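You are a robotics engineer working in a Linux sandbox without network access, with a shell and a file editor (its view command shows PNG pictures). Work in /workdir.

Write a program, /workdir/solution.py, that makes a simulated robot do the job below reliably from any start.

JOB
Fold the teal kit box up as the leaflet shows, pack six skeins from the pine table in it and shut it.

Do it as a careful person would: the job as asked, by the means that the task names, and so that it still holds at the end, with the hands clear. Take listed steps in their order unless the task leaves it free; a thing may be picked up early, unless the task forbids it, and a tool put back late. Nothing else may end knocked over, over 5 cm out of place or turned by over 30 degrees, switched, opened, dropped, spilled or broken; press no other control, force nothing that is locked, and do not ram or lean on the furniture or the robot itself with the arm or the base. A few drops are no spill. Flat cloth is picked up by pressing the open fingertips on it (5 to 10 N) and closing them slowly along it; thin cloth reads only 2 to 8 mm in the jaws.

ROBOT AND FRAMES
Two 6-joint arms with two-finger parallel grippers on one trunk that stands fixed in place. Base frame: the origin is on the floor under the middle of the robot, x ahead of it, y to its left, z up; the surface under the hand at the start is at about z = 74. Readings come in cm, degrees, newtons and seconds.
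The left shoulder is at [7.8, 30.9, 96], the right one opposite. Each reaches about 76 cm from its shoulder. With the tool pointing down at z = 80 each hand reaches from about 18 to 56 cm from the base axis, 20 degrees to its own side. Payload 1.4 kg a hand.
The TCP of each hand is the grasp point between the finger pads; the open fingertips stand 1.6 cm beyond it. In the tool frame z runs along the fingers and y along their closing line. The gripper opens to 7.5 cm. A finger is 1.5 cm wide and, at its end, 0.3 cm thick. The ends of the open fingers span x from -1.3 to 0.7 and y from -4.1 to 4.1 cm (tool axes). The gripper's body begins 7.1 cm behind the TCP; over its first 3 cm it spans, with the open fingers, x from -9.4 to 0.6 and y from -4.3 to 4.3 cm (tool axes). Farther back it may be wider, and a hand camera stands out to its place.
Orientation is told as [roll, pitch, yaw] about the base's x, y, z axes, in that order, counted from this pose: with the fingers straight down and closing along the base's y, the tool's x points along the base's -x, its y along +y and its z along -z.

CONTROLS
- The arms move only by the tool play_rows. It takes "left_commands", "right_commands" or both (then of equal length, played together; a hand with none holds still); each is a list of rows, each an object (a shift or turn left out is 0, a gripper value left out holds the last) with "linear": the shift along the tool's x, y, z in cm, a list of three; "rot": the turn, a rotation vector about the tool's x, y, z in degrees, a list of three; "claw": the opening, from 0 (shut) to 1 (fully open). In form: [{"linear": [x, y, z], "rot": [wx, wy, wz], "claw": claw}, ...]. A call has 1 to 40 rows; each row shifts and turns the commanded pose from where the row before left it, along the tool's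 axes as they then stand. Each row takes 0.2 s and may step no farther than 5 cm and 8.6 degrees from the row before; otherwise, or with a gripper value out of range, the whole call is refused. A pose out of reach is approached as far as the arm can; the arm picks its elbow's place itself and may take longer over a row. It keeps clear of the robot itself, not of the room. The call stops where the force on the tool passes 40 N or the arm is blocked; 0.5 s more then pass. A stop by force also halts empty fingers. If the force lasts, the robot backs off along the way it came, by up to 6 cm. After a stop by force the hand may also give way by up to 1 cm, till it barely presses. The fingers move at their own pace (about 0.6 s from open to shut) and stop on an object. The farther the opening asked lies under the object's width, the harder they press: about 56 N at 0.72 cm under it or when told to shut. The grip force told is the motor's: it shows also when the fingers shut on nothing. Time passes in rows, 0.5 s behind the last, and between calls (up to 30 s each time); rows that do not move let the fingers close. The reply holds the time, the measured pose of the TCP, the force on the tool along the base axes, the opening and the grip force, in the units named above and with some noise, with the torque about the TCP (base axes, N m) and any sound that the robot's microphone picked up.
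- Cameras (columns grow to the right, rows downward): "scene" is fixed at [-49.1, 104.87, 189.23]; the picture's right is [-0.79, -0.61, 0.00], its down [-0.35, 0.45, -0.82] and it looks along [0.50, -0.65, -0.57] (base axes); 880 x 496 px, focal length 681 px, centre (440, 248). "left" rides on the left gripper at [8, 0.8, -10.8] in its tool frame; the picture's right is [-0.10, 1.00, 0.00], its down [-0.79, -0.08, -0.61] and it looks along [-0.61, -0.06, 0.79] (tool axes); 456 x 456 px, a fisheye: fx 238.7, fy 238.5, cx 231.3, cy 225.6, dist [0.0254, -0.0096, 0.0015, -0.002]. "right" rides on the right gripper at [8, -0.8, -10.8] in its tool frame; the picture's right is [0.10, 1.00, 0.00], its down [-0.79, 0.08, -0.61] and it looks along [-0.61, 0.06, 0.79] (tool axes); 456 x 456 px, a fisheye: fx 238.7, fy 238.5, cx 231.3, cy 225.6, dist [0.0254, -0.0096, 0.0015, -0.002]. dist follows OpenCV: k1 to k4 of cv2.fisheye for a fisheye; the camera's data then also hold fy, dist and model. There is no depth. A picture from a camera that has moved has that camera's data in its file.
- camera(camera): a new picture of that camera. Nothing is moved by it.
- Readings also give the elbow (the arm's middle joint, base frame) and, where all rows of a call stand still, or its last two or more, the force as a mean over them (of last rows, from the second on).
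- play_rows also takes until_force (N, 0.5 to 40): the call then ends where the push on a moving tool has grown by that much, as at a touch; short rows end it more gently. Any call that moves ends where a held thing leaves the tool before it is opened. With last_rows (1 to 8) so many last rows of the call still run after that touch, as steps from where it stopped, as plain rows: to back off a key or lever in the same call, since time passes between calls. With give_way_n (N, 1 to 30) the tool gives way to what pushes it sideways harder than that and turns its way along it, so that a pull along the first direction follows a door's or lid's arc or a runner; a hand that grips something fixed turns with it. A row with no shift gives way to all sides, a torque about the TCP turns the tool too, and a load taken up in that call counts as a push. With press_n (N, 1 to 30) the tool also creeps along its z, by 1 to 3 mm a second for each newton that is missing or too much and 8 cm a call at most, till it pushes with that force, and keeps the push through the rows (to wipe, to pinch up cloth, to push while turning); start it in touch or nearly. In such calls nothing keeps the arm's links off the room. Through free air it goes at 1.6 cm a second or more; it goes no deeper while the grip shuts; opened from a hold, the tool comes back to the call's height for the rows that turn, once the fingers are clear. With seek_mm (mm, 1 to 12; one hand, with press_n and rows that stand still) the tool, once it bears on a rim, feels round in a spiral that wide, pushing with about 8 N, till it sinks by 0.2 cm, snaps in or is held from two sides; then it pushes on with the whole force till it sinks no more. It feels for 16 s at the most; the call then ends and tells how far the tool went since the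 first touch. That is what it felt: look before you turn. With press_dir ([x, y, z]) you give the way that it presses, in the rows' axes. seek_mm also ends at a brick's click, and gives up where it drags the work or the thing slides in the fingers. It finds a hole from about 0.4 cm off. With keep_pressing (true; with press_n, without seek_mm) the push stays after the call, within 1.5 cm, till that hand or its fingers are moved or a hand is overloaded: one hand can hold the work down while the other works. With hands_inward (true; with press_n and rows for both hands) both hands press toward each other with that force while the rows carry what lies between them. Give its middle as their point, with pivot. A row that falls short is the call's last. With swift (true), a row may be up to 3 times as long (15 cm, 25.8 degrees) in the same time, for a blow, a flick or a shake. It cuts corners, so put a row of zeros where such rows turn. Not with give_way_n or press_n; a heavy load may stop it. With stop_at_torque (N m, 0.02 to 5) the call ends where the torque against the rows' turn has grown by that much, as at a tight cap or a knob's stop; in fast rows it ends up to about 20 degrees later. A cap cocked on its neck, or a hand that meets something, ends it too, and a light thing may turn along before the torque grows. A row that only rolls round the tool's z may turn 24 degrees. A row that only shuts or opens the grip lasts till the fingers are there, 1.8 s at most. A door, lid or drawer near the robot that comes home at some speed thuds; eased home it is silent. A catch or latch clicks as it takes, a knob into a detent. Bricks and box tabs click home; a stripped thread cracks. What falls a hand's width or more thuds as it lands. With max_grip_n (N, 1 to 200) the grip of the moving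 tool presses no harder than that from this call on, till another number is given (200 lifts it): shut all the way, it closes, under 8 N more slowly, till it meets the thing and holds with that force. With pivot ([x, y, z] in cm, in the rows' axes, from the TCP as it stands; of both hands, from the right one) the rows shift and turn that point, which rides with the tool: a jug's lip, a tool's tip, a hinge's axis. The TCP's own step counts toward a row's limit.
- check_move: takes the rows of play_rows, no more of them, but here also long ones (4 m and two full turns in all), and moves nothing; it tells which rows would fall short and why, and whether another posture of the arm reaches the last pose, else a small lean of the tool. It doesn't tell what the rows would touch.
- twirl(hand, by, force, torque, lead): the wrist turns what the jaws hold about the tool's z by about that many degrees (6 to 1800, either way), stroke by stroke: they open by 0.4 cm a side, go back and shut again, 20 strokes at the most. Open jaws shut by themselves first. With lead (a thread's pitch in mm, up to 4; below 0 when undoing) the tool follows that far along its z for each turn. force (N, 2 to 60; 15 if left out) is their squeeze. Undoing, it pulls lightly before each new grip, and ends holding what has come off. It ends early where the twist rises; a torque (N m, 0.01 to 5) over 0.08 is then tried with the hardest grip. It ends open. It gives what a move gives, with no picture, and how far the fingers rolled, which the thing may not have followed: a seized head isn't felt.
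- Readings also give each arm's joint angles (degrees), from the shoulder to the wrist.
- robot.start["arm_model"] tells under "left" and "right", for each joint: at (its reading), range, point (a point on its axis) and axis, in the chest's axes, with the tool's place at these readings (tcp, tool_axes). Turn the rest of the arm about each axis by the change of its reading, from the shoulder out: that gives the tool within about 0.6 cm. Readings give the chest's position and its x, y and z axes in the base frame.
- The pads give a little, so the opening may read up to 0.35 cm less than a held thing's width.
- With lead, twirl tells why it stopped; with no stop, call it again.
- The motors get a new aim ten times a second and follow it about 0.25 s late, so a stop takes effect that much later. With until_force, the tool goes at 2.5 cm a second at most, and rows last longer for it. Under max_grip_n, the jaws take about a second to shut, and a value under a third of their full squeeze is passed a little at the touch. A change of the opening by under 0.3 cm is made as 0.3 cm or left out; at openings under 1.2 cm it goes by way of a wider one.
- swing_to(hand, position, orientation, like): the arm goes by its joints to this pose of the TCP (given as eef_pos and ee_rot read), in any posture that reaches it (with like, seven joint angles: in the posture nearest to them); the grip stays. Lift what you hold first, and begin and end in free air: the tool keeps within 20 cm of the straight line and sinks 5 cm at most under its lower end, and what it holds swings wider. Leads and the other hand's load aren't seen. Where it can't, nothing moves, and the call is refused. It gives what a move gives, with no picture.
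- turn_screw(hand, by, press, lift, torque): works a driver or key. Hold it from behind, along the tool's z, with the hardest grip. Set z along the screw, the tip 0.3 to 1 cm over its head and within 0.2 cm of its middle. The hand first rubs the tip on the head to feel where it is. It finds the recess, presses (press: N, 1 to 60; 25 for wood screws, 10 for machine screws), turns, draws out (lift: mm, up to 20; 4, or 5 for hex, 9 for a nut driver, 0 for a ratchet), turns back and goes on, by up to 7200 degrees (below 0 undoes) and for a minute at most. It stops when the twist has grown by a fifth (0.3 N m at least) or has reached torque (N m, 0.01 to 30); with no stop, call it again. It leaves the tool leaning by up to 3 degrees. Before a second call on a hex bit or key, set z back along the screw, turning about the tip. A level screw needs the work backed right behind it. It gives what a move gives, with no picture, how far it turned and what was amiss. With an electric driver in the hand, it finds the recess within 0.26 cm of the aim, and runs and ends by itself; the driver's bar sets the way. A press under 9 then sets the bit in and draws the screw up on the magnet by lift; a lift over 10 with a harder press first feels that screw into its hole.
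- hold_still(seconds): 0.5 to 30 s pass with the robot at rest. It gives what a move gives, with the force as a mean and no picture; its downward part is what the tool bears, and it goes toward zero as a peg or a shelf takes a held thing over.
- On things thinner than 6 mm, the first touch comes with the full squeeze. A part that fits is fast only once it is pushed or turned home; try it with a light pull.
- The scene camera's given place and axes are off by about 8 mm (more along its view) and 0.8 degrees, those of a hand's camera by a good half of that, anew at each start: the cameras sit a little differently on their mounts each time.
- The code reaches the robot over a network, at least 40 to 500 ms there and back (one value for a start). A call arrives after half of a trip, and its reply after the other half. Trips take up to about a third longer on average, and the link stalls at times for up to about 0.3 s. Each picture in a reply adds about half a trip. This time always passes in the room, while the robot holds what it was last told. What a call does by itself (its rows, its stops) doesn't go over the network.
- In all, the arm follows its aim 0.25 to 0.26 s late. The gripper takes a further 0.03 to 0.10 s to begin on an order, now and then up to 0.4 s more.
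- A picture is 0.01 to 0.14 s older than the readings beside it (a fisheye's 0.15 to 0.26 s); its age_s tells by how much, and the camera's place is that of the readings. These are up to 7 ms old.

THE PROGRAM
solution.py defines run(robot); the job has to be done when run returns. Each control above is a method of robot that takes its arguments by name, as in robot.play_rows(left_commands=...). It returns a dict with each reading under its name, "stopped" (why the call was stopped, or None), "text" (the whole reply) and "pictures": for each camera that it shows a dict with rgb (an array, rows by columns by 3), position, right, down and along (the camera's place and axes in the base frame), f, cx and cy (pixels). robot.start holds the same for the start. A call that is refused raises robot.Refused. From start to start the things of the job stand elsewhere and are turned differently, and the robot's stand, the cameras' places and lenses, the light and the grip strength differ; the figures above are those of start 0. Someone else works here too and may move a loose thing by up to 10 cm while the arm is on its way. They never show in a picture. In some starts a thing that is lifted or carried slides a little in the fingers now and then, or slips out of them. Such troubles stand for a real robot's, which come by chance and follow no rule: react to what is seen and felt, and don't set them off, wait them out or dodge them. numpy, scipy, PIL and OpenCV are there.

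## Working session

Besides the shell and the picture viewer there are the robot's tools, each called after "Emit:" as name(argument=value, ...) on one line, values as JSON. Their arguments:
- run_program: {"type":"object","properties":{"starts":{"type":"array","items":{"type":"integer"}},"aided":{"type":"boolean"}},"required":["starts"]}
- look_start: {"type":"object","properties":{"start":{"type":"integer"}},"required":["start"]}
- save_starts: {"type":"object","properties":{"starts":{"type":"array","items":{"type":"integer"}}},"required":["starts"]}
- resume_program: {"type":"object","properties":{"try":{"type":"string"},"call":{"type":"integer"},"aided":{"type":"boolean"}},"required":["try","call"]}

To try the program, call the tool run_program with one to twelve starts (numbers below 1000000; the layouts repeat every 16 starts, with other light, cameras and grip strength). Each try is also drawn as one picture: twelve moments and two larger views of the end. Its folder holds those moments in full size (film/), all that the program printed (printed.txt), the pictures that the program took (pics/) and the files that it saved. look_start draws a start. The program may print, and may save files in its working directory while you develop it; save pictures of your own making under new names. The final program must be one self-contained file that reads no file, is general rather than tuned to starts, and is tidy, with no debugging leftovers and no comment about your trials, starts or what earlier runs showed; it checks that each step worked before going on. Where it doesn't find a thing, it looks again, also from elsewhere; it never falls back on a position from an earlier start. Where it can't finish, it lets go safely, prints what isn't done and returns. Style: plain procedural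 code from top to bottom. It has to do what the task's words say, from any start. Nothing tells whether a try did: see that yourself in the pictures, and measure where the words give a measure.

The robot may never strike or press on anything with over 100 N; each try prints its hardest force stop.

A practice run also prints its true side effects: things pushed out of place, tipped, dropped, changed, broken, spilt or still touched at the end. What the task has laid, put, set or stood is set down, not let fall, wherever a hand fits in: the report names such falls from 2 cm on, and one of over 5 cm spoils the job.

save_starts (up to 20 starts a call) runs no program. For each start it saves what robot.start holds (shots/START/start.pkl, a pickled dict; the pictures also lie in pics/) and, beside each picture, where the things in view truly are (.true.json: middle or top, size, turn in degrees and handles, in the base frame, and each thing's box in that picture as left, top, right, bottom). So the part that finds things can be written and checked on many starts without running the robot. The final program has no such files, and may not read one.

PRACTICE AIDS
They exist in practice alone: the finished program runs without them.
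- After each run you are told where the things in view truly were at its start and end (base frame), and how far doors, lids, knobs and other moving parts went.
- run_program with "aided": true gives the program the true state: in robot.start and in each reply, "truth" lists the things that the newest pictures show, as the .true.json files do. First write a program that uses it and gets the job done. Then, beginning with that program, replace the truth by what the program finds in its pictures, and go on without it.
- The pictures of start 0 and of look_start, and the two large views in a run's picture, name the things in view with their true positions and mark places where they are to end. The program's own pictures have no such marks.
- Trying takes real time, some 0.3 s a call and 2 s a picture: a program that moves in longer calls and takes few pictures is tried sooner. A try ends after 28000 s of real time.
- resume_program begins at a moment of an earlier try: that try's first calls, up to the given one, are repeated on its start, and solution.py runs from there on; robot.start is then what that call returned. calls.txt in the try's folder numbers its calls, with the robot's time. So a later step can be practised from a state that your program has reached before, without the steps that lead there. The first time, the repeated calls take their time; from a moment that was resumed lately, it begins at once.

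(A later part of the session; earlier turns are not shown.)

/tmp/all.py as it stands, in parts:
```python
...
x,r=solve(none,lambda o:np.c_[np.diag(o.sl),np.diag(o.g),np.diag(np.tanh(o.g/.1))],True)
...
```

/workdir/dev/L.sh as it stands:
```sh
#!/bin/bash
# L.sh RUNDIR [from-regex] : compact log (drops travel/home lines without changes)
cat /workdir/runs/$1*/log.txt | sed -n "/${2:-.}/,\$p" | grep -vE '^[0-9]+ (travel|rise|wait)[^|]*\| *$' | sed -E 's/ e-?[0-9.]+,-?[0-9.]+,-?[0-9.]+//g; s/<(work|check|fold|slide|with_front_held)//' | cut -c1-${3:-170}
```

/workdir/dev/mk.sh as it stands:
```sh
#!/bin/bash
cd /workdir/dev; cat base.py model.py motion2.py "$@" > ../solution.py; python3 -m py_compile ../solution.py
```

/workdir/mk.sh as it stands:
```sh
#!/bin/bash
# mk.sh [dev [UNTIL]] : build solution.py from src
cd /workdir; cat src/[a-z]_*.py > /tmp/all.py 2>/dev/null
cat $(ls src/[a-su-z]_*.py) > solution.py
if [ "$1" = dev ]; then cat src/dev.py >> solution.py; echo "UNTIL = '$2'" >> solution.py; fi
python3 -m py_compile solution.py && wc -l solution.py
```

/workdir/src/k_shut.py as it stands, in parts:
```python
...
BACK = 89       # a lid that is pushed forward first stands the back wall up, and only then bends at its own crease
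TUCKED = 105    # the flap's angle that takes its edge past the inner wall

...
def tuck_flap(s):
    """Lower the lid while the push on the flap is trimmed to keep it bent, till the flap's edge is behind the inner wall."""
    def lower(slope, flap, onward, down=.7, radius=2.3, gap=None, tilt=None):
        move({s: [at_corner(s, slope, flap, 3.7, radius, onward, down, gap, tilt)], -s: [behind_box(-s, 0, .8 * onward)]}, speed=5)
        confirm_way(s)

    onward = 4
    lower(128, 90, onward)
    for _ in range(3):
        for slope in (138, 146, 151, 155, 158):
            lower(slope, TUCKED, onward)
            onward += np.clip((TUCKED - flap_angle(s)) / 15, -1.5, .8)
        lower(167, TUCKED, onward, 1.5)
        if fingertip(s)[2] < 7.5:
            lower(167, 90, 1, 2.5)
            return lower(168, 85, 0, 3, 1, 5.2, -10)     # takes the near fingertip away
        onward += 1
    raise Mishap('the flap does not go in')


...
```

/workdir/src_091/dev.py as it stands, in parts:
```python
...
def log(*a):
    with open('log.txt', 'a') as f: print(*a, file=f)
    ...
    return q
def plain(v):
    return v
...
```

```bash
cd /workdir; cat src/d_motion.py src/z_run.py
```

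```text
# ------------------------------------------------------------------ moving the hands

STIFF = np.array([80., 80, 80, 10, 10, 10])         # of the joints, in N m for each radian
DRAG = np.array([.2, .68, .42, .28, .32, .3])       # how far friction keeps a moving joint behind its command
PLAY = np.array([.16, .11, .05, .04, .08, .06])     # how far a link trails its motor
SAG = np.array([0, -.2, .17, -.13, 0, 0])           # what the arm's weight adds to the lag
OPEN = 7.5


def waypoint(s, R, point, gap=0., finger=0, push=(0, 0, 0), axes=None):
    """A goal for a hand, told for the left hand and mirrored for the right one, in box axes unless others are given.

    The tool is turned as R with its jaws gap apart. The fingertip on the side `finger` of the tool's y (0: the point between
    the tips) is at `point`, and is to press with the force `push` on what it meets there.
    """
    axes, mirror, side = S.box if axes is None else axes, np.array([1, s, 1]), s * finger * gap / 2
    pose = axes @ frame(R * np.outer(mirror, mirror), mirror * point) @ frame(p=-Y * side)
    return SimpleNamespace(pose=pose, gap=gap, side=side, push=axes[:3, :3] @ (mirror * push))


def stance(head=0., lean=0., spin=0., tilt=0.):
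    """The tool's turn: its fingers lean from straight down toward the heading `head`, spun about themselves and tilted along the pads."""
    return rot(Z * head) @ rot(-Y * lean) @ rot(Z * spin) @ DOWN @ rot(Y * tilt)


def between(a, b, share):
    return SimpleNamespace(pose=blend(a.pose, b.pose, share), gap=a.gap + (b.gap - a.gap) * share,
                           side=a.side + (b.side - a.side) * share, push=a.push + (b.push - a.push) * share)


def true_joints(s, reply=None, hand=None):
    hand = hand or S.hand[s]
    return joints_for(s, read_pose(reply or S.reply, s)) + hand.offset - PLAY * np.clip(hand.way, -1, 1)


def true_pose(s):
    return frame(p=S.hand[s].shift) @ chain(s, true_joints(s))[0]


def fingertip(s):
    """Where the fingertip that the hand's last waypoint named has got to, in the box axes of the left hand."""
    return apply(inv(S.box) @ true_pose(s) @ TIP, Y * S.hand[s].goal.side) * [1, s, 1]


def opening(s):
    return S.reply[HAND[s] + '_opening']


def joints_at(s, pose):
    """The true joint angles for a pose of the fingertips; at the end of a joint's range, their place counts before their turn."""
    def miss(q):
        D = inv(goal) @ chain(s, q)[0] @ TIP
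        return np.r_[D[:3, 3], rotvec(D[:3, :3]) / 50]

    goal = frame(p=-S.hand[s].shift) @ pose
    low, high = (S.arm[s].range + [1.5, -1.5]).T + S.hand[s].offset
    free = joints_for(s, goal @ inv(TIP))
    within = np.clip(free, low + .01, high - .01)
    return free if np.all(free == within) else least_squares(miss, within, bounds=(low, high), xtol=1e-4, max_nfev=12).x


def command_for(s, goal):
    """The pose to command for a waypoint, with allowance for the arm's errors, its friction and its give under the push."""
    hand, q = S.hand[s], joints_at(s, goal.pose)
    hand.way = np.clip(hand.way + 3 * (q - hand.joints) / DRAG, np.minimum(hand.way, -1), np.maximum(hand.way, 1))
    hand.joints = q
    _, points, axes = chain(s, q)
    torque = np.cross(axes, apply(goal.pose, Y * goal.side) - hand.shift - points) @ goal.push / 100
    motor = q - hand.offset + SAG + DRAG * hand.way + PLAY * np.clip(hand.way, -1, 1) + np.degrees(torque / STIFF)
    return chain(s, np.clip(motor, *(S.arm[s].range + [.5, -.5]).T))[0]


def start_afresh(s):
    """Go on from where the hand is measured to be."""
    hand = S.hand[s]
    hand.sent, hand.joints = read_pose(S.reply, s), true_joints(s)
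    hand.goal = SimpleNamespace(pose=true_pose(s) @ TIP, gap=hand.goal.gap, side=0., push=np.zeros(3))


def call(control, **arguments):
    S.reply = getattr(S.robot, control)(**arguments)
    S.clicks += S.reply['text'].count('click')
    return S.reply


def play(paths, carrying=False):
    """Run the hands through their lists of waypoints, which are equally long, with a row or more for each."""
    while min(map(len, paths.values())):
        rows, reached, before = {s: [] for s in paths}, [], {s: S.hand[s].goal for s in HAND}
        for k, goals in enumerate(zip(*paths.values())):
            if len(reached) > 34:
                break
            commands = {s: command_for(s, goal) for s, goal in zip(paths, goals)}
            steps = {s: inv(S.hand[s].sent) @ commands[s] for s in paths}
            count = 1 + int(max(max(np.linalg.norm(rotvec(D[:3, :3])) / 8.4, np.linalg.norm(D[:3, 3]) / 4.8) for D in steps.values()))
            for s, goal in zip(paths, goals):
                for n in range(count):
                    D = inv(blend(np.eye(4), steps[s], n / count)) @ blend(np.eye(4), steps[s], (n + 1) / count)
                    rows[s].append({'linear': D[:3, 3].tolist(), 'rot': rotvec(D[:3, :3]).tolist(), 'claw': min(goal.gap / OPEN, 1.)})
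                S.hand[s].sent, S.hand[s].goal = commands[s], goal
            reached += [k + 1] * count
        reply = call('play_rows', **{HAND[s] + '_commands': rows[s] for s in paths})
        stop, done = reply['stopped'] or '', reached[-1]
        for s in HAND:
            if stop or HAND[s] + ' hand out of reach' in reply['text']:
                start_afresh(s)
        if 'held thing' in stop and not carrying:
            # Card that the jaws only brush counts as a held thing, so both hands take up their ways again.
            done = reached[int(stop.split('row ')[1].split()[0]) - 1] - 1
            paths = {s: paths.get(s) or [before[s]] * max(map(len, paths.values())) for s in HAND}
        elif stop or 'hand out of reach' in reply['text']:
            raise Mishap(stop or 'a hand fell short')
        paths = {s: path[done:] for s, path in paths.items()}


def move(routes, speed=15., carrying=False):
    """Move hands in straight lines through equally many waypoints, at up to `speed` cm a second."""
    paths, last = {s: [] for s in routes}, [S.hand[s].goal for s in routes]
    for goals in zip(*routes.values()):
        count = 1 + int(max(max(np.linalg.norm(a.pose[:3, 3] - b.pose[:3, 3]) / (.2 * speed), abs(a.gap - b.gap) / 2.5,
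                                np.linalg.norm(rotvec(a.pose[:3, :3].T @ b.pose[:3, :3])) / min(7.5, .8 * speed),
                                np.linalg.norm(a.push - b.push) / 5) for a, b in zip(last, goals)))
        for s, a, b in zip(routes, last, goals):
            paths[s] += [between(a, b, (n + 1) / count) for n in range(count)]
        last = goals
    play(paths, carrying)


def go(s, *goals, speed=15., carrying=False):
    move({s: goals}, speed, carrying)


def travel(s, goal, speed=25., carrying=False):
    """Move through free air in a straight line, turning the wrist the way round that its joints allow."""
    start = S.hand[s].goal
    first, last = joints_at(s, start.pose), joints_at(s, goal.pose)
    route = [between(start, goal, share) for share in (1 / 3, 2 / 3)]
    for k, step in enumerate(route):
        step.pose[:3, :3] = chain(s, first + (last - first) * (k + 1) / 3)[0][:3, :3]
    go(s, *route, goal, goal, speed=speed, carrying=carrying)


def settle(s, tolerance=.15):
    """Bring a free hand closer to its waypoint than friction has left it."""
    hand = S.hand[s]
    for _ in range(3):
        if np.linalg.norm((true_pose(s) @ TIP - hand.goal.pose)[:3, 3]) < tolerance:
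            return
        miss = hand.joints - true_joints(s)
        give = joints_for(s, hand.sent) - joints_for(s, read_pose(S.reply, s)) - SAG
        hand.way = np.where(np.abs(miss) > .08, np.sign(miss) * np.clip(np.sign(miss) * give / DRAG, 1, 3), hand.way)
        play({s: [hand.goal]})


def grip(s, gap=0., force=200):
    """Set the jaws and wait for them; they press with `force` at the most."""
    goal = S.hand[s].goal
    S.hand[s].goal = SimpleNamespace(**{**vars(goal), 'gap': gap})
    if call('play_rows', **{HAND[s] + '_commands': [{'claw': gap / OPEN}]}, max_grip_n=force)['stopped']:
        goals = {side: [S.hand[side].goal] for side in HAND}
        for side in HAND:
            start_afresh(side)
        move(goals)


def wait(seconds):
    call('hold_still', seconds=seconds)


def rise(s, height, gap=None, out=0.):
    """Stop pressing and go up till the fingertips are this high over the table, and `out` farther from the robot."""
    goal = S.hand[s].goal
    lift = Z * max(0, TABLE + height - goal.pose[2, 3]) + X * out
    go(s, *[SimpleNamespace(pose=frame(p=way) @ goal.pose, gap=goal.gap if gap is None else gap, side=0., push=np.zeros(3))
            for way in (0 * lift, lift)])


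def sink(s, height):
    """Go straight down till the fingertips are this high over the table, or something holds the hand up."""
    goal = S.hand[s].goal
    for drop in np.arange(goal.pose[2, 3] - TABLE - height, 0, -.7)[::-1]:
        go(s, SimpleNamespace(**{**vars(goal), 'pose': frame(p=-drop * Z) @ goal.pose}), speed=5)
        if (true_pose(s) @ TIP - S.hand[s].goal.pose)[2, 3] > .8:
            return


MIDDLE = on_table(39, 0)


def home(s):
    travel(s, waypoint(s, stance(-90, 0, 60), [-7, 27, 19], OPEN, axes=MIDDLE))
    sent = S.hand[s].sent       # rows are steps, and one that fell a little short isn't told; this sets the command outright
    with suppress(S.robot.Refused):
        call('swing_to', hand=HAND[s], position=sent[:3, 3].tolist(),
             orientation=Rotation.from_matrix(sent[:3, :3] @ DOWN).as_euler('xyz', degrees=True).tolist())


# ------------------------------------------------------------------ the job

def begin(robot):
    S.robot, S.reply, S.clicks = robot, robot.start, 0
    S.arm = {s: arm_model(robot.start, s) for s in HAND}
    S.straight = {s: chain(s, np.array([0, 0, 90, 0, 90, 0])) for s in HAND}
    S.hand = {s: SimpleNamespace(offset=np.zeros(6), shift=np.zeros(3), mount=np.eye(4), gain=np.ones(3), way=np.zeros(6),
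                                 goal=SimpleNamespace(gap=OPEN)) for s in HAND}
    S.lens = {s: inv(read_pose(robot.start, s)) @ make_view(robot.start['pictures'][HAND[s]]).pose for s in HAND}
    S.box, S.angles = MIDDLE, {}
    for s in HAND:
        start_afresh(s)


def get_ready():
    for s in HAND:
        home(s)
    calibrate()
    S.place = working_place()
    make_room(S.place)


def fold_sides():
    s = first_side()
    fold_side(s)
    shift_box(s, S.place)
    fold_side(-s)


def fold_front_ears():
    for s in HAND:
        fold_ear(s, 'front ear', bend_front_ear)


STEPS = [(get_ready, 'making room'), (fold_sides, 'the sides'), (fold_front_ears, 'the front ears'),
         (start_front, 'the front wall'), (lock_front, 'the inner wall'), (fold_back_ears, 'the back ears'),
         (start_back, 'the back wall'), (fold_left_wing, 'the left wing'), (fold_right_wing, 'the right wing'), (fold_flap, 'the flap'),
         (pack, 'packing'), (shut, 'shutting the lid')]


def run(robot):
    begin(robot)
    for k, (step, _) in enumerate(STEPS):
        try:
            step()
        except (GiveUp, Mishap, robot.Refused, ValueError) as reason:
            print(f'Stopped: {reason}. Not done: ' + ', '.join(name for _, name in STEPS[k:]) + '.')
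            back_off()
            return
```

```bash
cd /workdir; for r in 083_start35 090_start60 085_start50; do echo == $r; dev/L.sh $r 'MARK pack' 230 | grep -E 'take_corner|lower|get_behind|press_lid|LOOK|BACKOFF' | head -34; done
```

```text
== 083_start35
   LOOK#102 R confirm_place:1011<take_front True 34.5,-0.1,-0.6 true 34.6,-0.2,74.1,-1.0,0.0 fit 64/0.64/0.02/0.12
756 take_corner:1615<close_lid L 21.45,0.55,10.61 F1,-1,-2 o7.3 | box 34.8,-0.1,74.1,0.0,0.0 
757 take_corner:1616<close_lid L 7.34,0.47,16.20 F-1,-0,0 o7.3 | box 34.8,-0.1,74.2,0.0,0.0 lid=5 back=87
758 take_corner:1621<close_lid L 2.54,0.57,15.81 F-2,-0,0 o7.3 | box 34.8,-0.1,74.3,1.0,1.0 front=90 lid=24 back=91
759 take_corner:1622<close_lid L 2.14,0.40,15.88 F-1,0,0 o3.4 | box 34.8,-0.1,74.2,1.0,0.0 lid=26 front=90
760 take_corner:1623<close_lid L 2.03,0.16,15.77 F-1,1,-0 o3.1 | flap=56
761 take_corner:1625<close_lid L 3.02,0.27,13.96 F1,1,-2 o3.9 | box 34.8,-0.1,74.1,1.0,0.0 flap=91 lid=28 back=90
762 get_behind:1630<close_lid R -6.24,6.80,5.75 F0,-0,-0 o2.0 | rim=81 inner=98
763 get_behind:1631<close_lid R 9.17,-0.39,4.03 F-0,-0,-0 o0.0 | beR=90
764 get_behind:1633<close_lid R 7.49,-0.85,3.44 F-2,-1,-0 o0.0 | flap=92
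765 lower:1657<tuck_flap L 2.00,0.40,12.15 F1,0,-5 o4.8 R 7.23,-0.91,3.59 F-3,-1,0 o0.0 | box 34.7,-0.1,74.1,1.0,0.0 flap=90 lid=37
766 lower:1657<tuck_flap L 0.52,0.36,10.93 F2,1,-2 o4.2 R 7.20,-0.92,3.59 F-3,-1,0 o0.0 | box 34.6,0.0,74.1,1.0,0.0 flap=99 lid=50
767 lower:1657<tuck_flap L -0.38,0.31,10.14 F3,0,-3 o4.2 R 7.21,-0.93,3.59 F-3,-1,0 o0.0 | flap=96 lid=57
768 lower:1657<tuck_flap L -0.78,0.31,9.50 F3,0,-3 o4.2 R 7.21,-0.94,3.60 F-3,-1,0 o0.0 | lid=62
769 lower:1657<tuck_flap L -1.18,0.31,8.98 F3,0,-2 o4.2 R 7.22,-0.98,3.70 F-3,-1,0 o0.0 | box 34.6,0.0,74.1,0.0,0.0 flap=94 lid=66
770 lower:1657<tuck_flap L -1.40,0.34,8.53 F3,1,-1 o4.2 R 7.21,-0.99,3.71 F-3,-1,0 o0.0 | box 34.7,0.0,74.1,0.0,0.0 lid=69
771 lower:1657<tuck_flap L -1.59,0.22,8.04 F5,-1,-5 o4.2 R 7.32,-0.97,3.71 F-3,-1,0 o0.0 | flap=96 back=89 lid=74 front=90
772 lower:1657<tuck_flap L -1.47,0.18,8.43 F-26,20,44 o4.1 R 7.90,-1.05,3.53 F-5,0,1 o0.0 | box 34.9,0.1,74.1,0.0,0.0 flap=78 back=86 lid=75 front=89
773 lower:1657<tuck_flap L 0.17,0.83,10.67 F3,0,-2 o4.2 R 7.39,-1.07,3.65 F-4,-0,0 o0.0 | box 34.4,0.4,74.1,-2.0,0.0 back=82 flap=84 lid=62
774 lower:1657<tuck_flap L -0.51,1.00,9.81 F3,-0,-2 o4.2 R 7.18,-1.05,3.66 F-4,-0,0 o0.0 | box 34.2,0.5,74.1,-3.0,0.0 back=84 flap=88 lid=67
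775 lower:1657<tuck_flap L -0.94,1.01,9.11 F3,-0,-2 o4.2 R 7.14,-1.05,3.66 F-3,-0,1 o0.0 | back=84 flap=90 lid=71
776 lower:1657<tuck_flap L -1.24,0.96,8.57 F3,0,-1 o4.2 R 7.13,-1.04,3.69 F-3,-1,-0 o0.0 | lid=74
777 lower:1657<tuck_flap L -1.48,0.97,8.15 F4,-1,-2 o4.2 R 7.08,-1.05,3.63 F-2,-1,-0 o0.0 | back=85 flap=91 lid=77
778 lower:1657<tuck_flap L -1.91,0.83,6.82 F3,1,-0 o4.2 R 7.04,-1.06,3.61 F-3,-0,-0 o0.0 | flap=93 back=86 lid=84
779 lower:1657<tuck_flap L -1.84,0.97,6.70 F-1,0,0 o4.8 R 6.93,-1.08,3.63 F-0,-0,-0 o0.0 | box 33.9,0.6,74.1,-3.0,0.0 flap=92
780 lower:1657<tuck_flap L -1.76,1.15,6.55 F-1,-1,-1 o5.0 R 7.00,-1.21,3.72 F1,-0,-0 o0.0 | box 33.8,0.6,74.1,-4.0,0.0 
781 press_lid:1639<close_lid L -1.21,1.11,4.82 F-1,-1,-2 o7.5 | box 33.9,0.6,74.1,-4.0,0.0 back=88 flap=85 lid=95
783 press_lid:1643<close_lid L -1.33,0.72,6.03 F-1,-1,0 o7.5 | 
   LOOK#103 L inspect:782 True 33.9,0.7,-3.6 true 33.9,0.6,74.1,-4.0,0.0 back=83.5(87.5) lid=95.5(95.4) fit 221/0.87/0.00/0.14
== 090_start60
   LOOK#109 R confirm_place:1022<take_front True 34.2,-0.1,-0.3 true 34.5,0.0,74.1,0.0,0.0 fit 69/0.63/0.02/0.12
765 take_corner:1628<close_lid L 21.23,0.48,10.48 F-0,0,0 o7.4 | 
766 take_corner:1629<close_lid L 7.40,0.37,16.03 F-1,-0,0 o7.4 | box 34.5,0.0,74.2,0.0,0.0 lid=5 back=86
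767 take_corner:1634<close_lid L 2.73,0.51,15.75 F-2,-1,-0 o7.4 | lid=23 back=91
768 take_corner:1635<close_lid L 2.18,0.58,15.79 F-1,-0,-0 o3.4 | lid=25
769 take_corner:1636<close_lid L 1.91,0.12,15.88 F-1,1,-1 o3.1 | flap=56
770 take_corner:1638<close_lid L 2.85,0.26,13.88 F2,1,-3 o3.8 | box 34.5,0.0,74.1,0.0,0.0 flap=93 lid=27
771 get_behind:1643<close_lid R -6.26,6.86,5.74 F0,-1,-1 o2.0 | rim=82 inner=97
772 get_behind:1644<close_lid R 9.09,-0.25,3.84 F-0,-0,0 o0.0 | box 34.5,0.1,74.1,0.0,0.0 back=90
773 get_behind:1646<close_lid R 7.38,-0.89,3.33 F-1,-1,-1 o0.0 | 
774 lower:1670<tuck_flap L 1.88,0.33,12.51 F1,-0,-5 o4.5 R 7.09,-0.97,3.41 F-3,-0,-0 o0.0 | box 34.4,0.1,74.1,0.0,0.0 flap=91 back=90 lid=35 beR=90 beL=90
775 lower:1670<tuck_flap L 0.52,0.43,11.35 F3,-0,-5 o4.0 R 7.07,-0.97,3.43 F-3,-0,-0 o0.0 | box 34.3,0.1,74.1,0.0,0.0 flap=102 lid=47
776 lower:1670<tuck_flap L -0.52,0.41,10.14 F3,0,-3 o4.3 R 7.07,-0.96,3.43 F-3,-0,-0 o0.0 | flap=98 lid=57
777 lower:1670<tuck_flap L -0.97,0.37,9.59 F4,0,-3 o4.3 R 7.07,-0.99,3.47 F-3,-0,0 o0.0 | flap=97 lid=61
778 lower:1670<tuck_flap L -1.34,0.43,8.98 F4,0,-2 o4.3 R 7.05,-1.01,3.58 F-3,-0,-0 o0.0 | box 34.3,0.2,74.1,0.0,0.0 lid=66
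779 lower:1670<tuck_flap L -1.55,0.41,8.48 F3,1,-1 o4.3 R 7.04,-1.01,3.57 F-3,-0,0 o0.0 | lid=69
780 lower:1670<tuck_flap L -1.86,0.38,7.27 F6,-1,-5 o4.1 R 7.11,-1.05,3.57 F-3,0,0 o0.0 | flap=102 back=89 lid=79
781 lower:1670<tuck_flap L -1.94,0.44,6.99 F-0,1,-1 o4.7 R 7.21,-0.98,3.68 F-1,-0,-0 o0.0 | box 34.1,0.3,74.1,-1.0,0.0 flap=92 back=86 lid=83 beR=89
782 lower:1670<tuck_flap L -1.95,0.73,6.70 F-1,0,-0 o5.3 R 7.23,-1.14,3.76 F-0,0,0 o0.0 | box 33.9,0.4,74.1,-1.0,0.0 
783 press_lid:1652<close_lid L -1.47,0.75,4.94 F-1,-0,-2 o7.5 | box 34.1,0.5,74.1,-1.0,0.0 back=88 flap=85 lid=95 beR=90
785 press_lid:1656<close_lid L -1.85,0.62,6.09 F-0,-0,1 o7.5 | flap=84 lid=95
   LOOK#110 L inspect:793 True 33.9,0.4,-1.1 true 34.1,0.5,74.1,-1.0,0.0 back=83.1(87.5) lid=96.6(95.4) fit 215/0.87/0.00/0.14
== 085_start50
   LOOK#107 R confirm_place:1022<take_front True 34.3,-0.5,0.2 true 34.2,-0.6,74.1,1.0,0.0 fit 69/0.61/0.01/0.12
771 travel:579<take_corner:1625 L 17.87,0.45,21.17 F-1,0,1 o7.2 | box 34.0,-0.6,74.1,0.0,0.0 
772 take_corner:1626<close_lid L 21.44,0.34,10.62 F0,-0,-1 o7.2 | 
773 take_corner:1627<close_lid L 7.16,0.52,15.91 F-1,0,1 o7.3 | box 34.0,-0.6,74.2,0.0,0.0 lid=5 back=87
774 take_corner:1632<close_lid L 2.65,0.66,15.72 F-2,-1,-1 o7.3 | box 34.0,-0.6,74.3,1.0,1.0 lid=22 back=91
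775 take_corner:1633<close_lid L 2.14,0.46,15.84 F-1,0,-0 o3.4 | box 34.0,-0.5,74.2,1.0,0.0 lid=24
776 take_corner:1634<close_lid L 1.91,-0.01,15.99 F-1,1,-1 o3.1 | flap=58
777 take_corner:1636<close_lid L 2.91,0.14,14.07 F1,1,-3 o3.9 | box 34.0,-0.5,74.1,1.0,0.0 flap=94 lid=26
778 get_behind:1641<close_lid R -6.27,6.91,5.50 F-0,1,1 o2.0 | inner=100
779 get_behind:1642<close_lid R 8.88,-0.37,3.82 F0,-0,0 o0.0 | back=90
780 get_behind:1644<close_lid R 7.18,-0.84,3.29 F-2,0,0 o0.0 | 
781 lower:1668<tuck_flap L 1.79,0.31,12.27 F1,-0,-6 o4.7 R 6.99,-0.90,3.47 F-3,-0,0 o0.0 | box 33.9,-0.5,74.1,1.0,0.0 flap=92 lid=35
782 lower:1668<tuck_flap L 0.36,0.29,11.19 F2,1,-3 o4.2 R 6.96,-0.90,3.47 F-3,-0,1 o0.0 | flap=103 lid=47
783 lower:1668<tuck_flap L -0.53,0.26,10.25 F3,1,-3 o4.2 R 6.97,-0.90,3.47 F-3,-0,0 o0.0 | lid=55
784 lower:1668<tuck_flap L -0.98,0.30,9.62 F3,1,-2 o4.2 R 6.98,-0.98,3.59 F-3,-0,0 o0.0 | box 33.9,-0.4,74.1,1.0,0.0 flap=102 lid=60
785 lower:1668<tuck_flap L -1.30,0.27,9.03 F4,0,-3 o4.2 R 6.97,-0.99,3.59 F-3,-0,0 o0.0 | lid=64
786 lower:1668<tuck_flap L -1.56,0.26,8.56 F3,0,-2 o4.2 R 6.98,-0.99,3.59 F-3,-0,0 o0.0 | lid=68
787 lower:1668<tuck_flap L -1.90,0.32,7.20 F3,1,-1 o4.2 R 7.15,-1.09,3.70 F-3,0,0 o0.0 | box 34.0,-0.3,74.1,1.0,0.0 lid=78
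788 lower:1668<tuck_flap L -1.85,0.43,6.97 F-1,1,-1 o4.7 R 7.25,-1.12,3.64 F-1,0,0 o0.0 | box 33.9,-0.2,74.1,0.0,0.0 flap=95 back=88 lid=80
789 lower:1668<tuck_flap L -1.87,0.52,6.90 F-1,0,-2 o5.3 R 7.34,-1.18,3.91 F0,-0,0 o0.0 | box 33.7,-0.1,74.1,0.0,0.0 back=86 flap=92 lid=82
790 press_lid:1650<close_lid L -1.54,0.62,5.06 F-1,-0,-2 o7.5 | back=88 flap=86 lid=93
792 press_lid:1654<close_lid L -1.86,0.68,5.82 F-0,0,2 o7.5 | flap=86 lid=94
   LOOK#108 L inspect:793 True 33.6,0.1,-0.1 true 33.7,-0.1,74.1,0.0,0.0 back=82.8(87.2) lid=97.0(94.0) fit 208/0.84/0.00/0.15
```

```bash
cd /workdir; cat x/peek.py; cat exp.sh; ls runs/094_start1012 runs/094_start1012/pics; cat runs/094_start1012/printed.txt | head -30; grep -n "def work" -A28 src/*.py; grep -n "def hold_front" -B2 -A22 src/*.py; grep -n "def pull_box" -A16 src/*.py; grep -n "def back_off" -A16 src/*.py
```

```text
def run(robot):
    r = robot.start
    print({k: r[k] for k in r if k.endswith(('eef_pos', 'ee_rot', 'opening', '_force'))})
    seen = {}
    for cam in ('scene', 'left', 'right'):
        for t in robot.camera(camera=cam).get('truth', []):
            if 'box' in t['name'] or t['name'] == 'skein':
                seen[t['name'] + (str(t['centre']) if t['name'] == 'skein' else '')] = t
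    for n, t in seen.items(): print(n, t['centre'], t.get('now'), t.get('yaw'), t.get('tilt'))
#!/bin/bash
# exp.sh FILE : dev build with FILE appended (its run() overrides)
cd /workdir; ./mk.sh dev >/dev/null; cat $1 >> solution.py; python3 -m py_compile solution.py && wc -l solution.py
runs/094_start1012:
calls.txt
film
film.png
pics
printed.txt
solution.py

runs/094_start1012/pics:
965_scene.json
965_scene.png
966_left.json
966_left.png
967_right.json
967_right.png
{'left_eef_pos': [28.82, 0.31, 84.24], 'left_ee_rot': [33.1, -26.2, -105.4], 'left_force': [-9.9, 5.7, 19.3], 'left_opening': 4.24, 'left_gripper_force': 7.3, 'right_eef_pos': [42.83, 0.84, 79.11], 'right_ee_rot': [47.8, -32.9, 50.6], 'right_force': [4.8, 0.4, -0.1], 'right_opening': 0.0, 'right_gripper_force': 33.9}
teal kit box [34.7, 1.2, 74.1] None -92.0 0
skein[31.9, 2.2, 75.6] [31.9, 2.2, 75.6] None 157.0 0
Traceback (most recent call last):
  File "solution.py", line 9, in run
    for n, t in seen.items(): print(n, t['centre'], t.get('now'), t.get('yaw'), t.get('tilt'))
                                       ~^^^^^^^^^^
KeyError: 'centre'
src/f_space.py:27:def work(what, action, check, tries=3):
src/f_space.py-28-    """Do a step till its check, which looks at the outcome, finds it done."""
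src/f_space.py-29-    for _ in range(tries):
src/f_space.py-30-        try:
src/f_space.py-31-            action()
src/f_space.py-32-        except Mishap:
src/f_space.py-33-            back_off()
src/f_space.py-34-        if check():
src/f_space.py-35-            return
src/f_space.py-36-    raise GiveUp(what)
src/f_space.py-37-
src/f_space.py-38-
src/f_space.py-39-# ------------------------------------------------------------------ skeins
src/f_space.py-40-
src/f_space.py-41-SKEIN_GRIP = 14
src/f_space.py-42-
src/f_space.py-43-
src/f_space.py-44-def holds_skein(s):
src/f_space.py-45-    return S.hand[s].goal.gap == 0 and opening(s) > 2
src/f_space.py-46-
src/f_space.py-47-
src/f_space.py-48-def over_skein(s, place, height, gap, lean=None, turn=0.):
src/f_space.py-49-    """The waypoint that has the jaws round a skein at `place` if height is 0; a hand that leans far also turns outward."""
src/f_space.py-50-    lean = lean_at(s, place) if lean is None else lean
src/f_space.py-51-    out, far = (place - S.arm[s].point[0]) * [1, s, 0], np.clip((lean - 20) / 12, 0, 1)
src/f_space.py-52-    R = rot(Z * (turn + np.degrees(np.arctan2(out[1], out[0])) * far))
src/f_space.py-53-    return waypoint(s, R @ stance(0, lean), place * [1, s, 1] + R @ [.35 - .5 * far * height, 0, 1.3 + height], gap, axes=np.eye(4))
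src/f_space.py-54-
src/f_space.py-55-
--
src/f_space.py:112:def working_place():
src/f_space.py-113-    """A place straight before the robot where the blank is clear of other things and leaves a strip of table on its left."""
src/f_space.py-114-    def drawback(y):
src/f_space.py-115-        box = on_table(40, y)
src/f_space.py-116-        around = on_map(S.room, apply(box, EDGES.point[EDGES.point[:, 0] > 0])).min()
src/f_space.py-117-        strip = on_map(S.room, apply(box, [(x, 24, 0) for x in range(-10, 9, 2)])).min()
src/f_space.py-118-        return 3 * max(0, 3 - around) + max(0, 3.2 - strip) + .03 * abs(y)
src/f_space.py-119-
src/f_space.py-120-    return on_table(40, min(np.arange(-5, 7.1, .5), key=drawback))
src/f_space.py-121-
src/f_space.py-122-
src/f_space.py-123-def first_side():
src/f_space.py-124-    """The side wall that is handier to fold where the blank lies."""
src/f_space.py-125-    return min(HAND, key=lambda s: abs(apply(S.box, Y * 15 * s)[0] - 38) + 2 * s)
src/f_space.py-126-
src/f_space.py-127-
src/f_space.py-128-def hindrance(points, goal):
src/f_space.py-129-    """By how much skeins at these points would be in the way of the blank as it goes to its goal, or of the hands there."""
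src/f_space.py-130-    swept = np.concatenate([apply(blend(S.box, goal, share), EDGES.point[::2]) for share in np.linspace(0, 1, 6)])
src/f_space.py-131-    clear = np.linalg.norm(points[:, None, :2] - swept[:, :2], axis=2).min(1)
src/f_space.py-132-    x, y, _ = apply(inv(goal), points).T
src/f_space.py-133-    lanes = np.interp(x, [-16, -10, 6, 12], [21, 23, 23, 20]) - np.abs(y)
src/f_space.py-134-    x, y, _ = apply(inv(S.box), points).T
src/f_space.py-135-    first_lane = np.minimum(np.interp(x, [-8, -4, 6, 11], [0, 22.5, 22.5, 0]) - np.abs(y), y * first_side())
src/f_space.py-136-    return sum(np.maximum(0, v) for v in (3.6 - clear, lanes, first_lane, 18.5 - np.abs(points[:, 1])))
src/f_space.py-137-
src/f_space.py-138-
src/f_space.py-139-def parking_spot(s, others, goal):
src/f_space.py-140-    """The best free spot on a hand's side for a skein."""
src/i_back.py-27-
src/i_back.py-28-
src/i_back.py:29:def hold_front(s):
src/i_back.py-30-    take_front(s)
src/i_back.py-31-    go(s, at_front_wall(s, 0, 0, 4))
src/i_back.py-32-
src/i_back.py-33-
src/i_back.py-34-def release_front(s):
src/i_back.py-35-    go(s, at_front_wall(s, 0, 0), at_front_wall(s, 0, 3.5), at_front_wall(s, 7, 3.5))
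src/i_back.py-36-    home(s)
src/i_back.py-37-
src/i_back.py-38-
src/i_back.py-39-def pull_box(goal):
src/i_back.py-40-    """Slide the box to its goal by the front wall: along x first, which takes the lid away from what stands behind."""
src/i_back.py-41-    def slide():
src/i_back.py-42-        take_front(s)
src/i_back.py-43-        corner = on_table(min(goal[0, 3], S.box[0, 3]), S.box[1, 3] if goal[0, 3] < S.box[0, 3] else goal[1, 3])
src/i_back.py-44-        go(s, at_front_wall(s, 0, 0, 0, corner), at_front_wall(s, 0, 0, 0, goal), speed=5)
src/i_back.py-45-        S.box = goal
src/i_back.py-46-        release_front(s)
src/i_back.py-47-
src/i_back.py-48-    s = 1 if S.box[1, 3] + goal[1, 3] < 0 else -1
src/i_back.py-49-    if S.box[0, 3] < 28 and S.angles.get('lid', 0) < 10:        # the front wall is too near the robot's body for a hand
src/i_back.py-50-        shift_box(s, goal)
src/i_back.py-51-    bring(s, slide, goal)
src/i_back.py:39:def pull_box(goal):
src/i_back.py-40-    """Slide the box to its goal by the front wall: along x first, which takes the lid away from what stands behind."""
src/i_back.py-41-    def slide():
src/i_back.py-42-        take_front(s)
src/i_back.py-43-        corner = on_table(min(goal[0, 3], S.box[0, 3]), S.box[1, 3] if goal[0, 3] < S.box[0, 3] else goal[1, 3])
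src/i_back.py-44-        go(s, at_front_wall(s, 0, 0, 0, corner), at_front_wall(s, 0, 0, 0, goal), speed=5)
src/i_back.py-45-        S.box = goal
src/i_back.py-46-        release_front(s)
src/i_back.py-47-
src/i_back.py-48-    s = 1 if S.box[1, 3] + goal[1, 3] < 0 else -1
src/i_back.py-49-    if S.box[0, 3] < 28 and S.angles.get('lid', 0) < 10:        # the front wall is too near the robot's body for a hand
src/i_back.py-50-        shift_box(s, goal)
src/i_back.py-51-    bring(s, slide, goal)
src/i_back.py-52-
src/i_back.py-53-
src/i_back.py-54-def bend_back_ear(s):
src/i_back.py-55-    now = S.angles['back ear', s]
src/dev.py:80:def back_off():
src/dev.py-81-    log('   BACKOFF', repr(sys.exc_info()[1])); _back_off()
src/dev.py-82-_find_skeins = find_skeins
src/dev.py-83-def find_skeins(n):
src/dev.py-84-    f = _find_skeins(n); log('   SKEINS', *[fmt(p[:2]) for p in f]); return f
src/dev.py-85-_packed = packed_skeins
src/dev.py-86-def packed_skeins(s):
src/dev.py-87-    f = _packed(s); log('   INSIDE', *[fmt(p) for p in f], 'true', *[fmt(np.r_[apply(inv(on_table(DEV.box[0], DEV.box[1], DEV.box[3])), p[:3]) - Z * 1.35, p[3]]) for p in DEV.skeins if DEV.box and in_box(apply(inv(S.box), p[:3]))]); return f
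src/dev.py-88-_best = best_grasp
src/dev.py-89-def best_grasp(s, place, others):
src/dev.py-90-    g = _best(s, place, others); log('   GRASP', fmt(place), fmt(g)); return g
src/dev.py-91-_fit_hands = fit_hands
src/dev.py-92-def fit_hands(sights, touches):
src/dev.py-93-    before = [fmt((frame(p=S.hand[s].shift) @ chain(s, q + S.hand[s].offset)[0] @ TIP)[2, 3] - TABLE, 2) for s in HAND for q in touches[s]]
src/dev.py-94-    w = _fit_hands(sights, touches); log('   CAL', [len(v) for v in sights.values()], before, f'{w:.2f}', fmt([*S.box[:2, 3], heading_of(S.box)]), *[fmt(np.r_[h.offset, h.shift]) for h in S.hand.values()]); return w
src/dev.py-95-_joints_at = joints_at
src/dev.py-96-def joints_at(s, pose):
--
src/f_space.py:5:def back_off():
src/f_space.py-6-    """Let go gently, take the hands straight up and then aside; a hand that can't get past the robot's body first goes farther out."""
src/f_space.py-7-    for s in HAND:
src/f_space.py-8-        with suppress(Mishap):
src/f_space.py-9-            if holds_skein(s):
src/f_space.py-10-                sink(s, 1.4)
src/f_space.py-11-        with suppress(Mishap):
src/f_space.py-12-            rise(s, 0, min(OPEN, opening(s) + 1.2))
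src/f_space.py-13-    for s in sorted(HAND, key=lambda s: -S.hand[s].goal.pose[2, 3]):
src/f_space.py-14-        height = np.clip(S.hand[s].goal.pose[2, 3] - TABLE + 8, 17, 24)
src/f_space.py-15-        for out in (0, 0, 4, 4):
src/f_space.py-16-            with suppress(Mishap):
src/f_space.py-17-                rise(s, height, out=out)
src/f_space.py-18-                home(s)
src/f_space.py-19-                break
src/f_space.py-20-
src/f_space.py-21-
```

```bash
cd /workdir; cat > tmp/t1.py <<'E'
import glob,re,numpy as np
for d in sorted(glob.glob('runs/08[235]_start*')+glob.glob('runs/090_start*')):
    L=open(d+'/log.txt').read().split('\n')
    try: i=[k for k,l in enumerate(L) if l.startswith('MARK pack')][0]
    except IndexError: continue
    a={}; rows=[]; fin=None
    for l in L[i:]:
        if '|' in l and not l.startswith('   '):
            for n,v in re.findall(r'(\w+)=(-?\d+)',l.split('|')[1]): a[n]=int(v)
        if ' lower:' in l:
            m=re.search(r'L (\S+) e(\S+) F(\S+) o(\S+) R (\S+) e(\S+)',l)
            rows.append((a['flap'],a['back'],a['lid'],m.group(1),m.group(2),m.group(3),float(m.group(4))))
    if len(rows)<7: continue
    r=rows[5]
    print(d[5:].replace('_start','/'),len(rows),[x[0] for x in rows[:7]],'b',r[1],'e',r[4],'F',r[5],'o',r[6],'z167',rows[6][3].split(',')[2],'end',a['back'],a['lid'],a['flap'])
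E
python3 tmp/t1.py
```

```text
082/18 9 [93, 104, 103, 103, 103, 103, 100] b 90 e -0.2,-0.2,0.2 F 3,1,-1 o 4.2 z167 7.13 end 88 95 85
082/19 9 [89, 98, 97, 97, 95, 95, 95] b 91 e -0.1,-0.2,0.1 F 4,1,-2 o 4.1 z167 7.37 end 87 94 86
082/20 9 [88, 99, 99, 99, 99, 99, 99] b 90 e -0.2,0.0,0.0 F 4,1,0 o 4.1 z167 7.06 end 88 95 84
082/21 9 [91, 102, 102, 102, 102, 102, 100] b 90 e -0.1,-0.2,0.2 F 4,0,-1 o 4.2 z167 7.11 end 88 94 86
082/22 9 [103, 114, 114, 114, 114, 114, 111] b 91 e -0.0,-0.1,0.5 F 2,-0,-2 o 4.0 z167 7.10 end 87 93 87
082/23 9 [88, 100, 100, 100, 100, 100, 98] b 90 e -0.2,-0.3,0.1 F 4,-0,-3 o 4.1 z167 7.14 end 88 94 85
082/24 9 [94, 103, 103, 103, 103, 103, 101] b 91 e -0.1,-0.2,0.2 F 4,-0,-3 o 4.1 z167 7.22 end 87 94 86
082/25 9 [91, 100, 100, 100, 100, 100, 98] b 90 e -0.1,-0.1,0.0 F 3,0,-1 o 4.1 z167 7.03 end 88 95 85
082/26 9 [99, 109, 109, 110, 110, 110, 109] b 91 e -0.1,-0.2,0.2 F 3,-0,-3 o 4.2 z167 7.17 end 87 95 85
082/27 9 [92, 107, 107, 106, 106, 106, 104] b 90 e -0.2,-0.2,0.1 F 4,-1,-4 o 4.1 z167 7.07 end 88 94 85
082/29 9 [88, 99, 99, 99, 99, 98, 97] b 90 e -0.2,-0.0,0.1 F 4,-0,-2 o 4.2 z167 7.08 end 88 94 85
082/30 9 [89, 98, 98, 98, 98, 99, 99] b 90 e -0.2,-0.1,0.0 F 4,1,-1 o 4.2 z167 7.05 end 88 95 85
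083/13 9 [92, 104, 102, 102, 102, 102, 100] b 91 e -0.2,-0.1,0.1 F 4,-0,-2 o 4.1 z167 7.00 end 87 94 86
083/17 9 [96, 104, 104, 103, 103, 103, 101] b 91 e -0.1,-0.1,0.1 F 3,0,-1 o 4.2 z167 7.04 end 88 94 85
083/28 9 [90, 102, 102, 101, 101, 101, 99] b 91 e -0.1,0.0,0.1 F 3,1,-0 o 4.2 z167 7.12 end 88 94 85
083/31 9 [92, 100, 100, 100, 100, 100, 98] b 90 e -0.3,-0.0,0.0 F 4,0,-1 o 4.2 z167 7.04 end 88 95 85
083/32 9 [93, 107, 102, 105, 105, 104, 102] b 91 e -0.1,-0.1,0.2 F 2,1,-1 o 4.1 z167 7.15 end 88 93 86
083/35 16 [90, 99, 96, 96, 94, 94, 96] b 90 e -0.0,-0.2,0.0 F 3,1,-1 o 4.2 z167 8.04 end 88 95 85
083/36 9 [90, 93, 93, 93, 93, 93, 98] b 89 e -0.2,0.0,0.0 F 5,-0,-2 o 4.2 z167 7.22 end 88 95 84
083/38 9 [94, 106, 106, 106, 106, 106, 105] b 91 e -0.1,-0.0,0.1 F 4,0,-1 o 4.2 z167 7.04 end 88 94 86
083/41 9 [93, 102, 102, 102, 102, 102, 102] b 90 e -0.2,0.2,-0.1 F 4,-0,-1 o 4.2 z167 6.84 end 87 93 87
083/44 9 [88, 98, 97, 97, 97, 97, 96] b 90 e -0.1,-0.1,-0.0 F 3,1,-0 o 4.1 z167 7.13 end 87 94 86
083/48 9 [93, 104, 104, 104, 104, 104, 100] b 90 e -0.1,-0.1,0.2 F 3,0,-2 o 4.1 z167 7.12 end 87 94 86
085/47 9 [95, 113, 113, 113, 113, 113, 112] b 91 e 0.1,-0.2,0.3 F 1,0,-2 o 4.2 z167 7.26 end 87 94 86
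085/50 9 [92, 103, 103, 102, 102, 102, 102] b 90 e -0.2,-0.2,0.1 F 3,0,-2 o 4.2 z167 7.20 end 88 94 86
085/51 9 [89, 97, 95, 94, 92, 92, 94] b 90 e -0.2,-0.2,-0.0 F 3,1,-1 o 4.1 z167 7.19 end 88 94 86
085/52 9 [89, 96, 96, 96, 96, 96, 98] b 89 e -0.3,0.2,-0.1 F 5,0,-1 o 4.1 z167 6.95 end 88 94 85
085/53 9 [94, 105, 105, 105, 105, 105, 103] b 90 e -0.1,-0.1,0.1 F 3,0,-1 o 4.2 z167 7.13 end 88 95 84
085/54 9 [89, 98, 98, 97, 97, 97, 96] b 90 e -0.2,0.0,0.1 F 5,-1,-3 o 4.1 z167 7.00 end 88 95 85
085/55 9 [95, 102, 102, 102, 102, 101, 98] b 90 e -0.1,-0.3,0.1 F 3,1,-1 o 4.2 z167 7.12 end 88 94 85
085/56 9 [92, 103, 103, 103, 103, 103, 101] b 90 e -0.2,-0.1,0.1 F 3,1,-1 o 4.1 z167 6.97 end 88 94 86
085/57 9 [90, 96, 96, 96, 96, 96, 95] b 89 e -0.2,-0.1,0.1 F 5,-0,-2 o 4.2 z167 7.11 end 88 95 85
085/58 9 [99, 109, 109, 109, 109, 109, 107] b 90 e -0.2,-0.1,0.2 F 4,-1,-4 o 4.0 z167 7.07 end 87 93 86
085/59 9 [92, 102, 102, 102, 102, 102, 100] b 90 e -0.1,-0.2,0.2 F 5,-0,-3 o 4.1 z167 7.13 end 87 94 85
090/60 9 [91, 102, 98, 97, 97, 97, 102] b 90 e -0.2,-0.1,0.0 F 3,1,-1 o 4.3 z167 7.27 end 88 95 84
090/61 9 [95, 105, 105, 105, 105, 105, 103] b 90 e -0.1,-0.1,0.3 F 4,-1,-3 o 4.1 z167 7.11 end 88 94 86
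090/62 9 [90, 97, 97, 97, 97, 97, 97] b 90 e -0.2,-0.0,0.0 F 5,-0,-3 o 4.1 z167 7.07 end 88 95 84
090/63 9 [91, 99, 98, 98, 98, 98, 98] b 90 e -0.3,-0.0,-0.0 F 5,0,-2 o 4.2 z167 7.08 end 88 94 85
090/64 9 [93, 103, 103, 103, 103, 103, 101] b 91 e -0.1,-0.1,0.3 F 3,0,-2 o 4.1 z167 6.99 end 88 95 85
090/65 18 [53, 53, 53, 53, 53, 53, 53] b 28 e -0.5,0.4,-0.2 F 1,-0,-0 o 4.1 z167 6.36 end 89 93 87
090/66 9 [100, 109, 106, 105, 105, 105, 102] b 90 e -0.1,-0.1,0.2 F 3,-0,-3 o 4.2 z167 7.03 end 88 95 85
090/67 9 [92, 100, 100, 99, 99, 99, 98] b 90 e -0.2,-0.3,-0.0 F 3,1,-1 o 4.2 z167 7.11 end 88 95 85
090/68 9 [92, 101, 101, 101, 101, 101, 101] b 90 e -0.1,-0.1,0.1 F 4,0,-1 o 4.2 z167 7.19 end 88 95 84
090/69 9 [92, 104, 104, 104, 104, 104, 102] b 90 e -0.3,-0.2,0.1 F 4,-0,-3 o 4.2 z167 7.03 end 88 95 85
090/70 9 [91, 101, 101, 101, 101, 101, 101] b 89 e -0.2,-0.1,-0.0 F 4,0,-2 o 4.2 z167 7.07 end 88 94 85
090/71 9 [90, 108, 102, 102, 100, 100, 98] b 90 e -0.2,-0.3,0.0 F 3,1,-2 o 4.3 z167 7.14 end 88 95 85
```

```bash
cd /workdir; python3 - <<'E'
p='src/k_shut.py'; t=open(p).read()
t=t.replace("TUCKED = 105    #","TUCKED = 110    #")
t=t.replace("""            onward += np.clip((TUCKED - flap_angle(s)) / 15, -1.5, .8)
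""","""            bent = flap_angle(s)
            onward += np.clip((np.clip(bent, TUCKED, TUCKED + 10) - bent) / 15, -1.5, .8)
""")
open(p,'w').write(t)
p='src/dev.py'; t=open(p).read()
t=t.replace("def plain(v):","""_flap_angle = flap_angle
def flap_angle(s):
    a = _flap_angle(s); log(f'   EST {a:.0f}'); return a
def plain(v):""")
open(p,'w').write(t)
E
diff src_091/k_shut.py src/k_shut.py; ./mk.sh dev
```

```text
6c6
< TUCKED = 105    # the flap's angle that takes its edge past the inner wall
---
> TUCKED = 110    # the flap's angle that takes its edge past the inner wall
94c94,95
<             onward += np.clip((TUCKED - flap_angle(s)) / 15, -1.5, .8)
---
>             bent = flap_angle(s)
>             onward += np.clip((np.clip(bent, TUCKED, TUCKED + 10) - bent) / 15, -1.5, .8)
1919 solution.py
```

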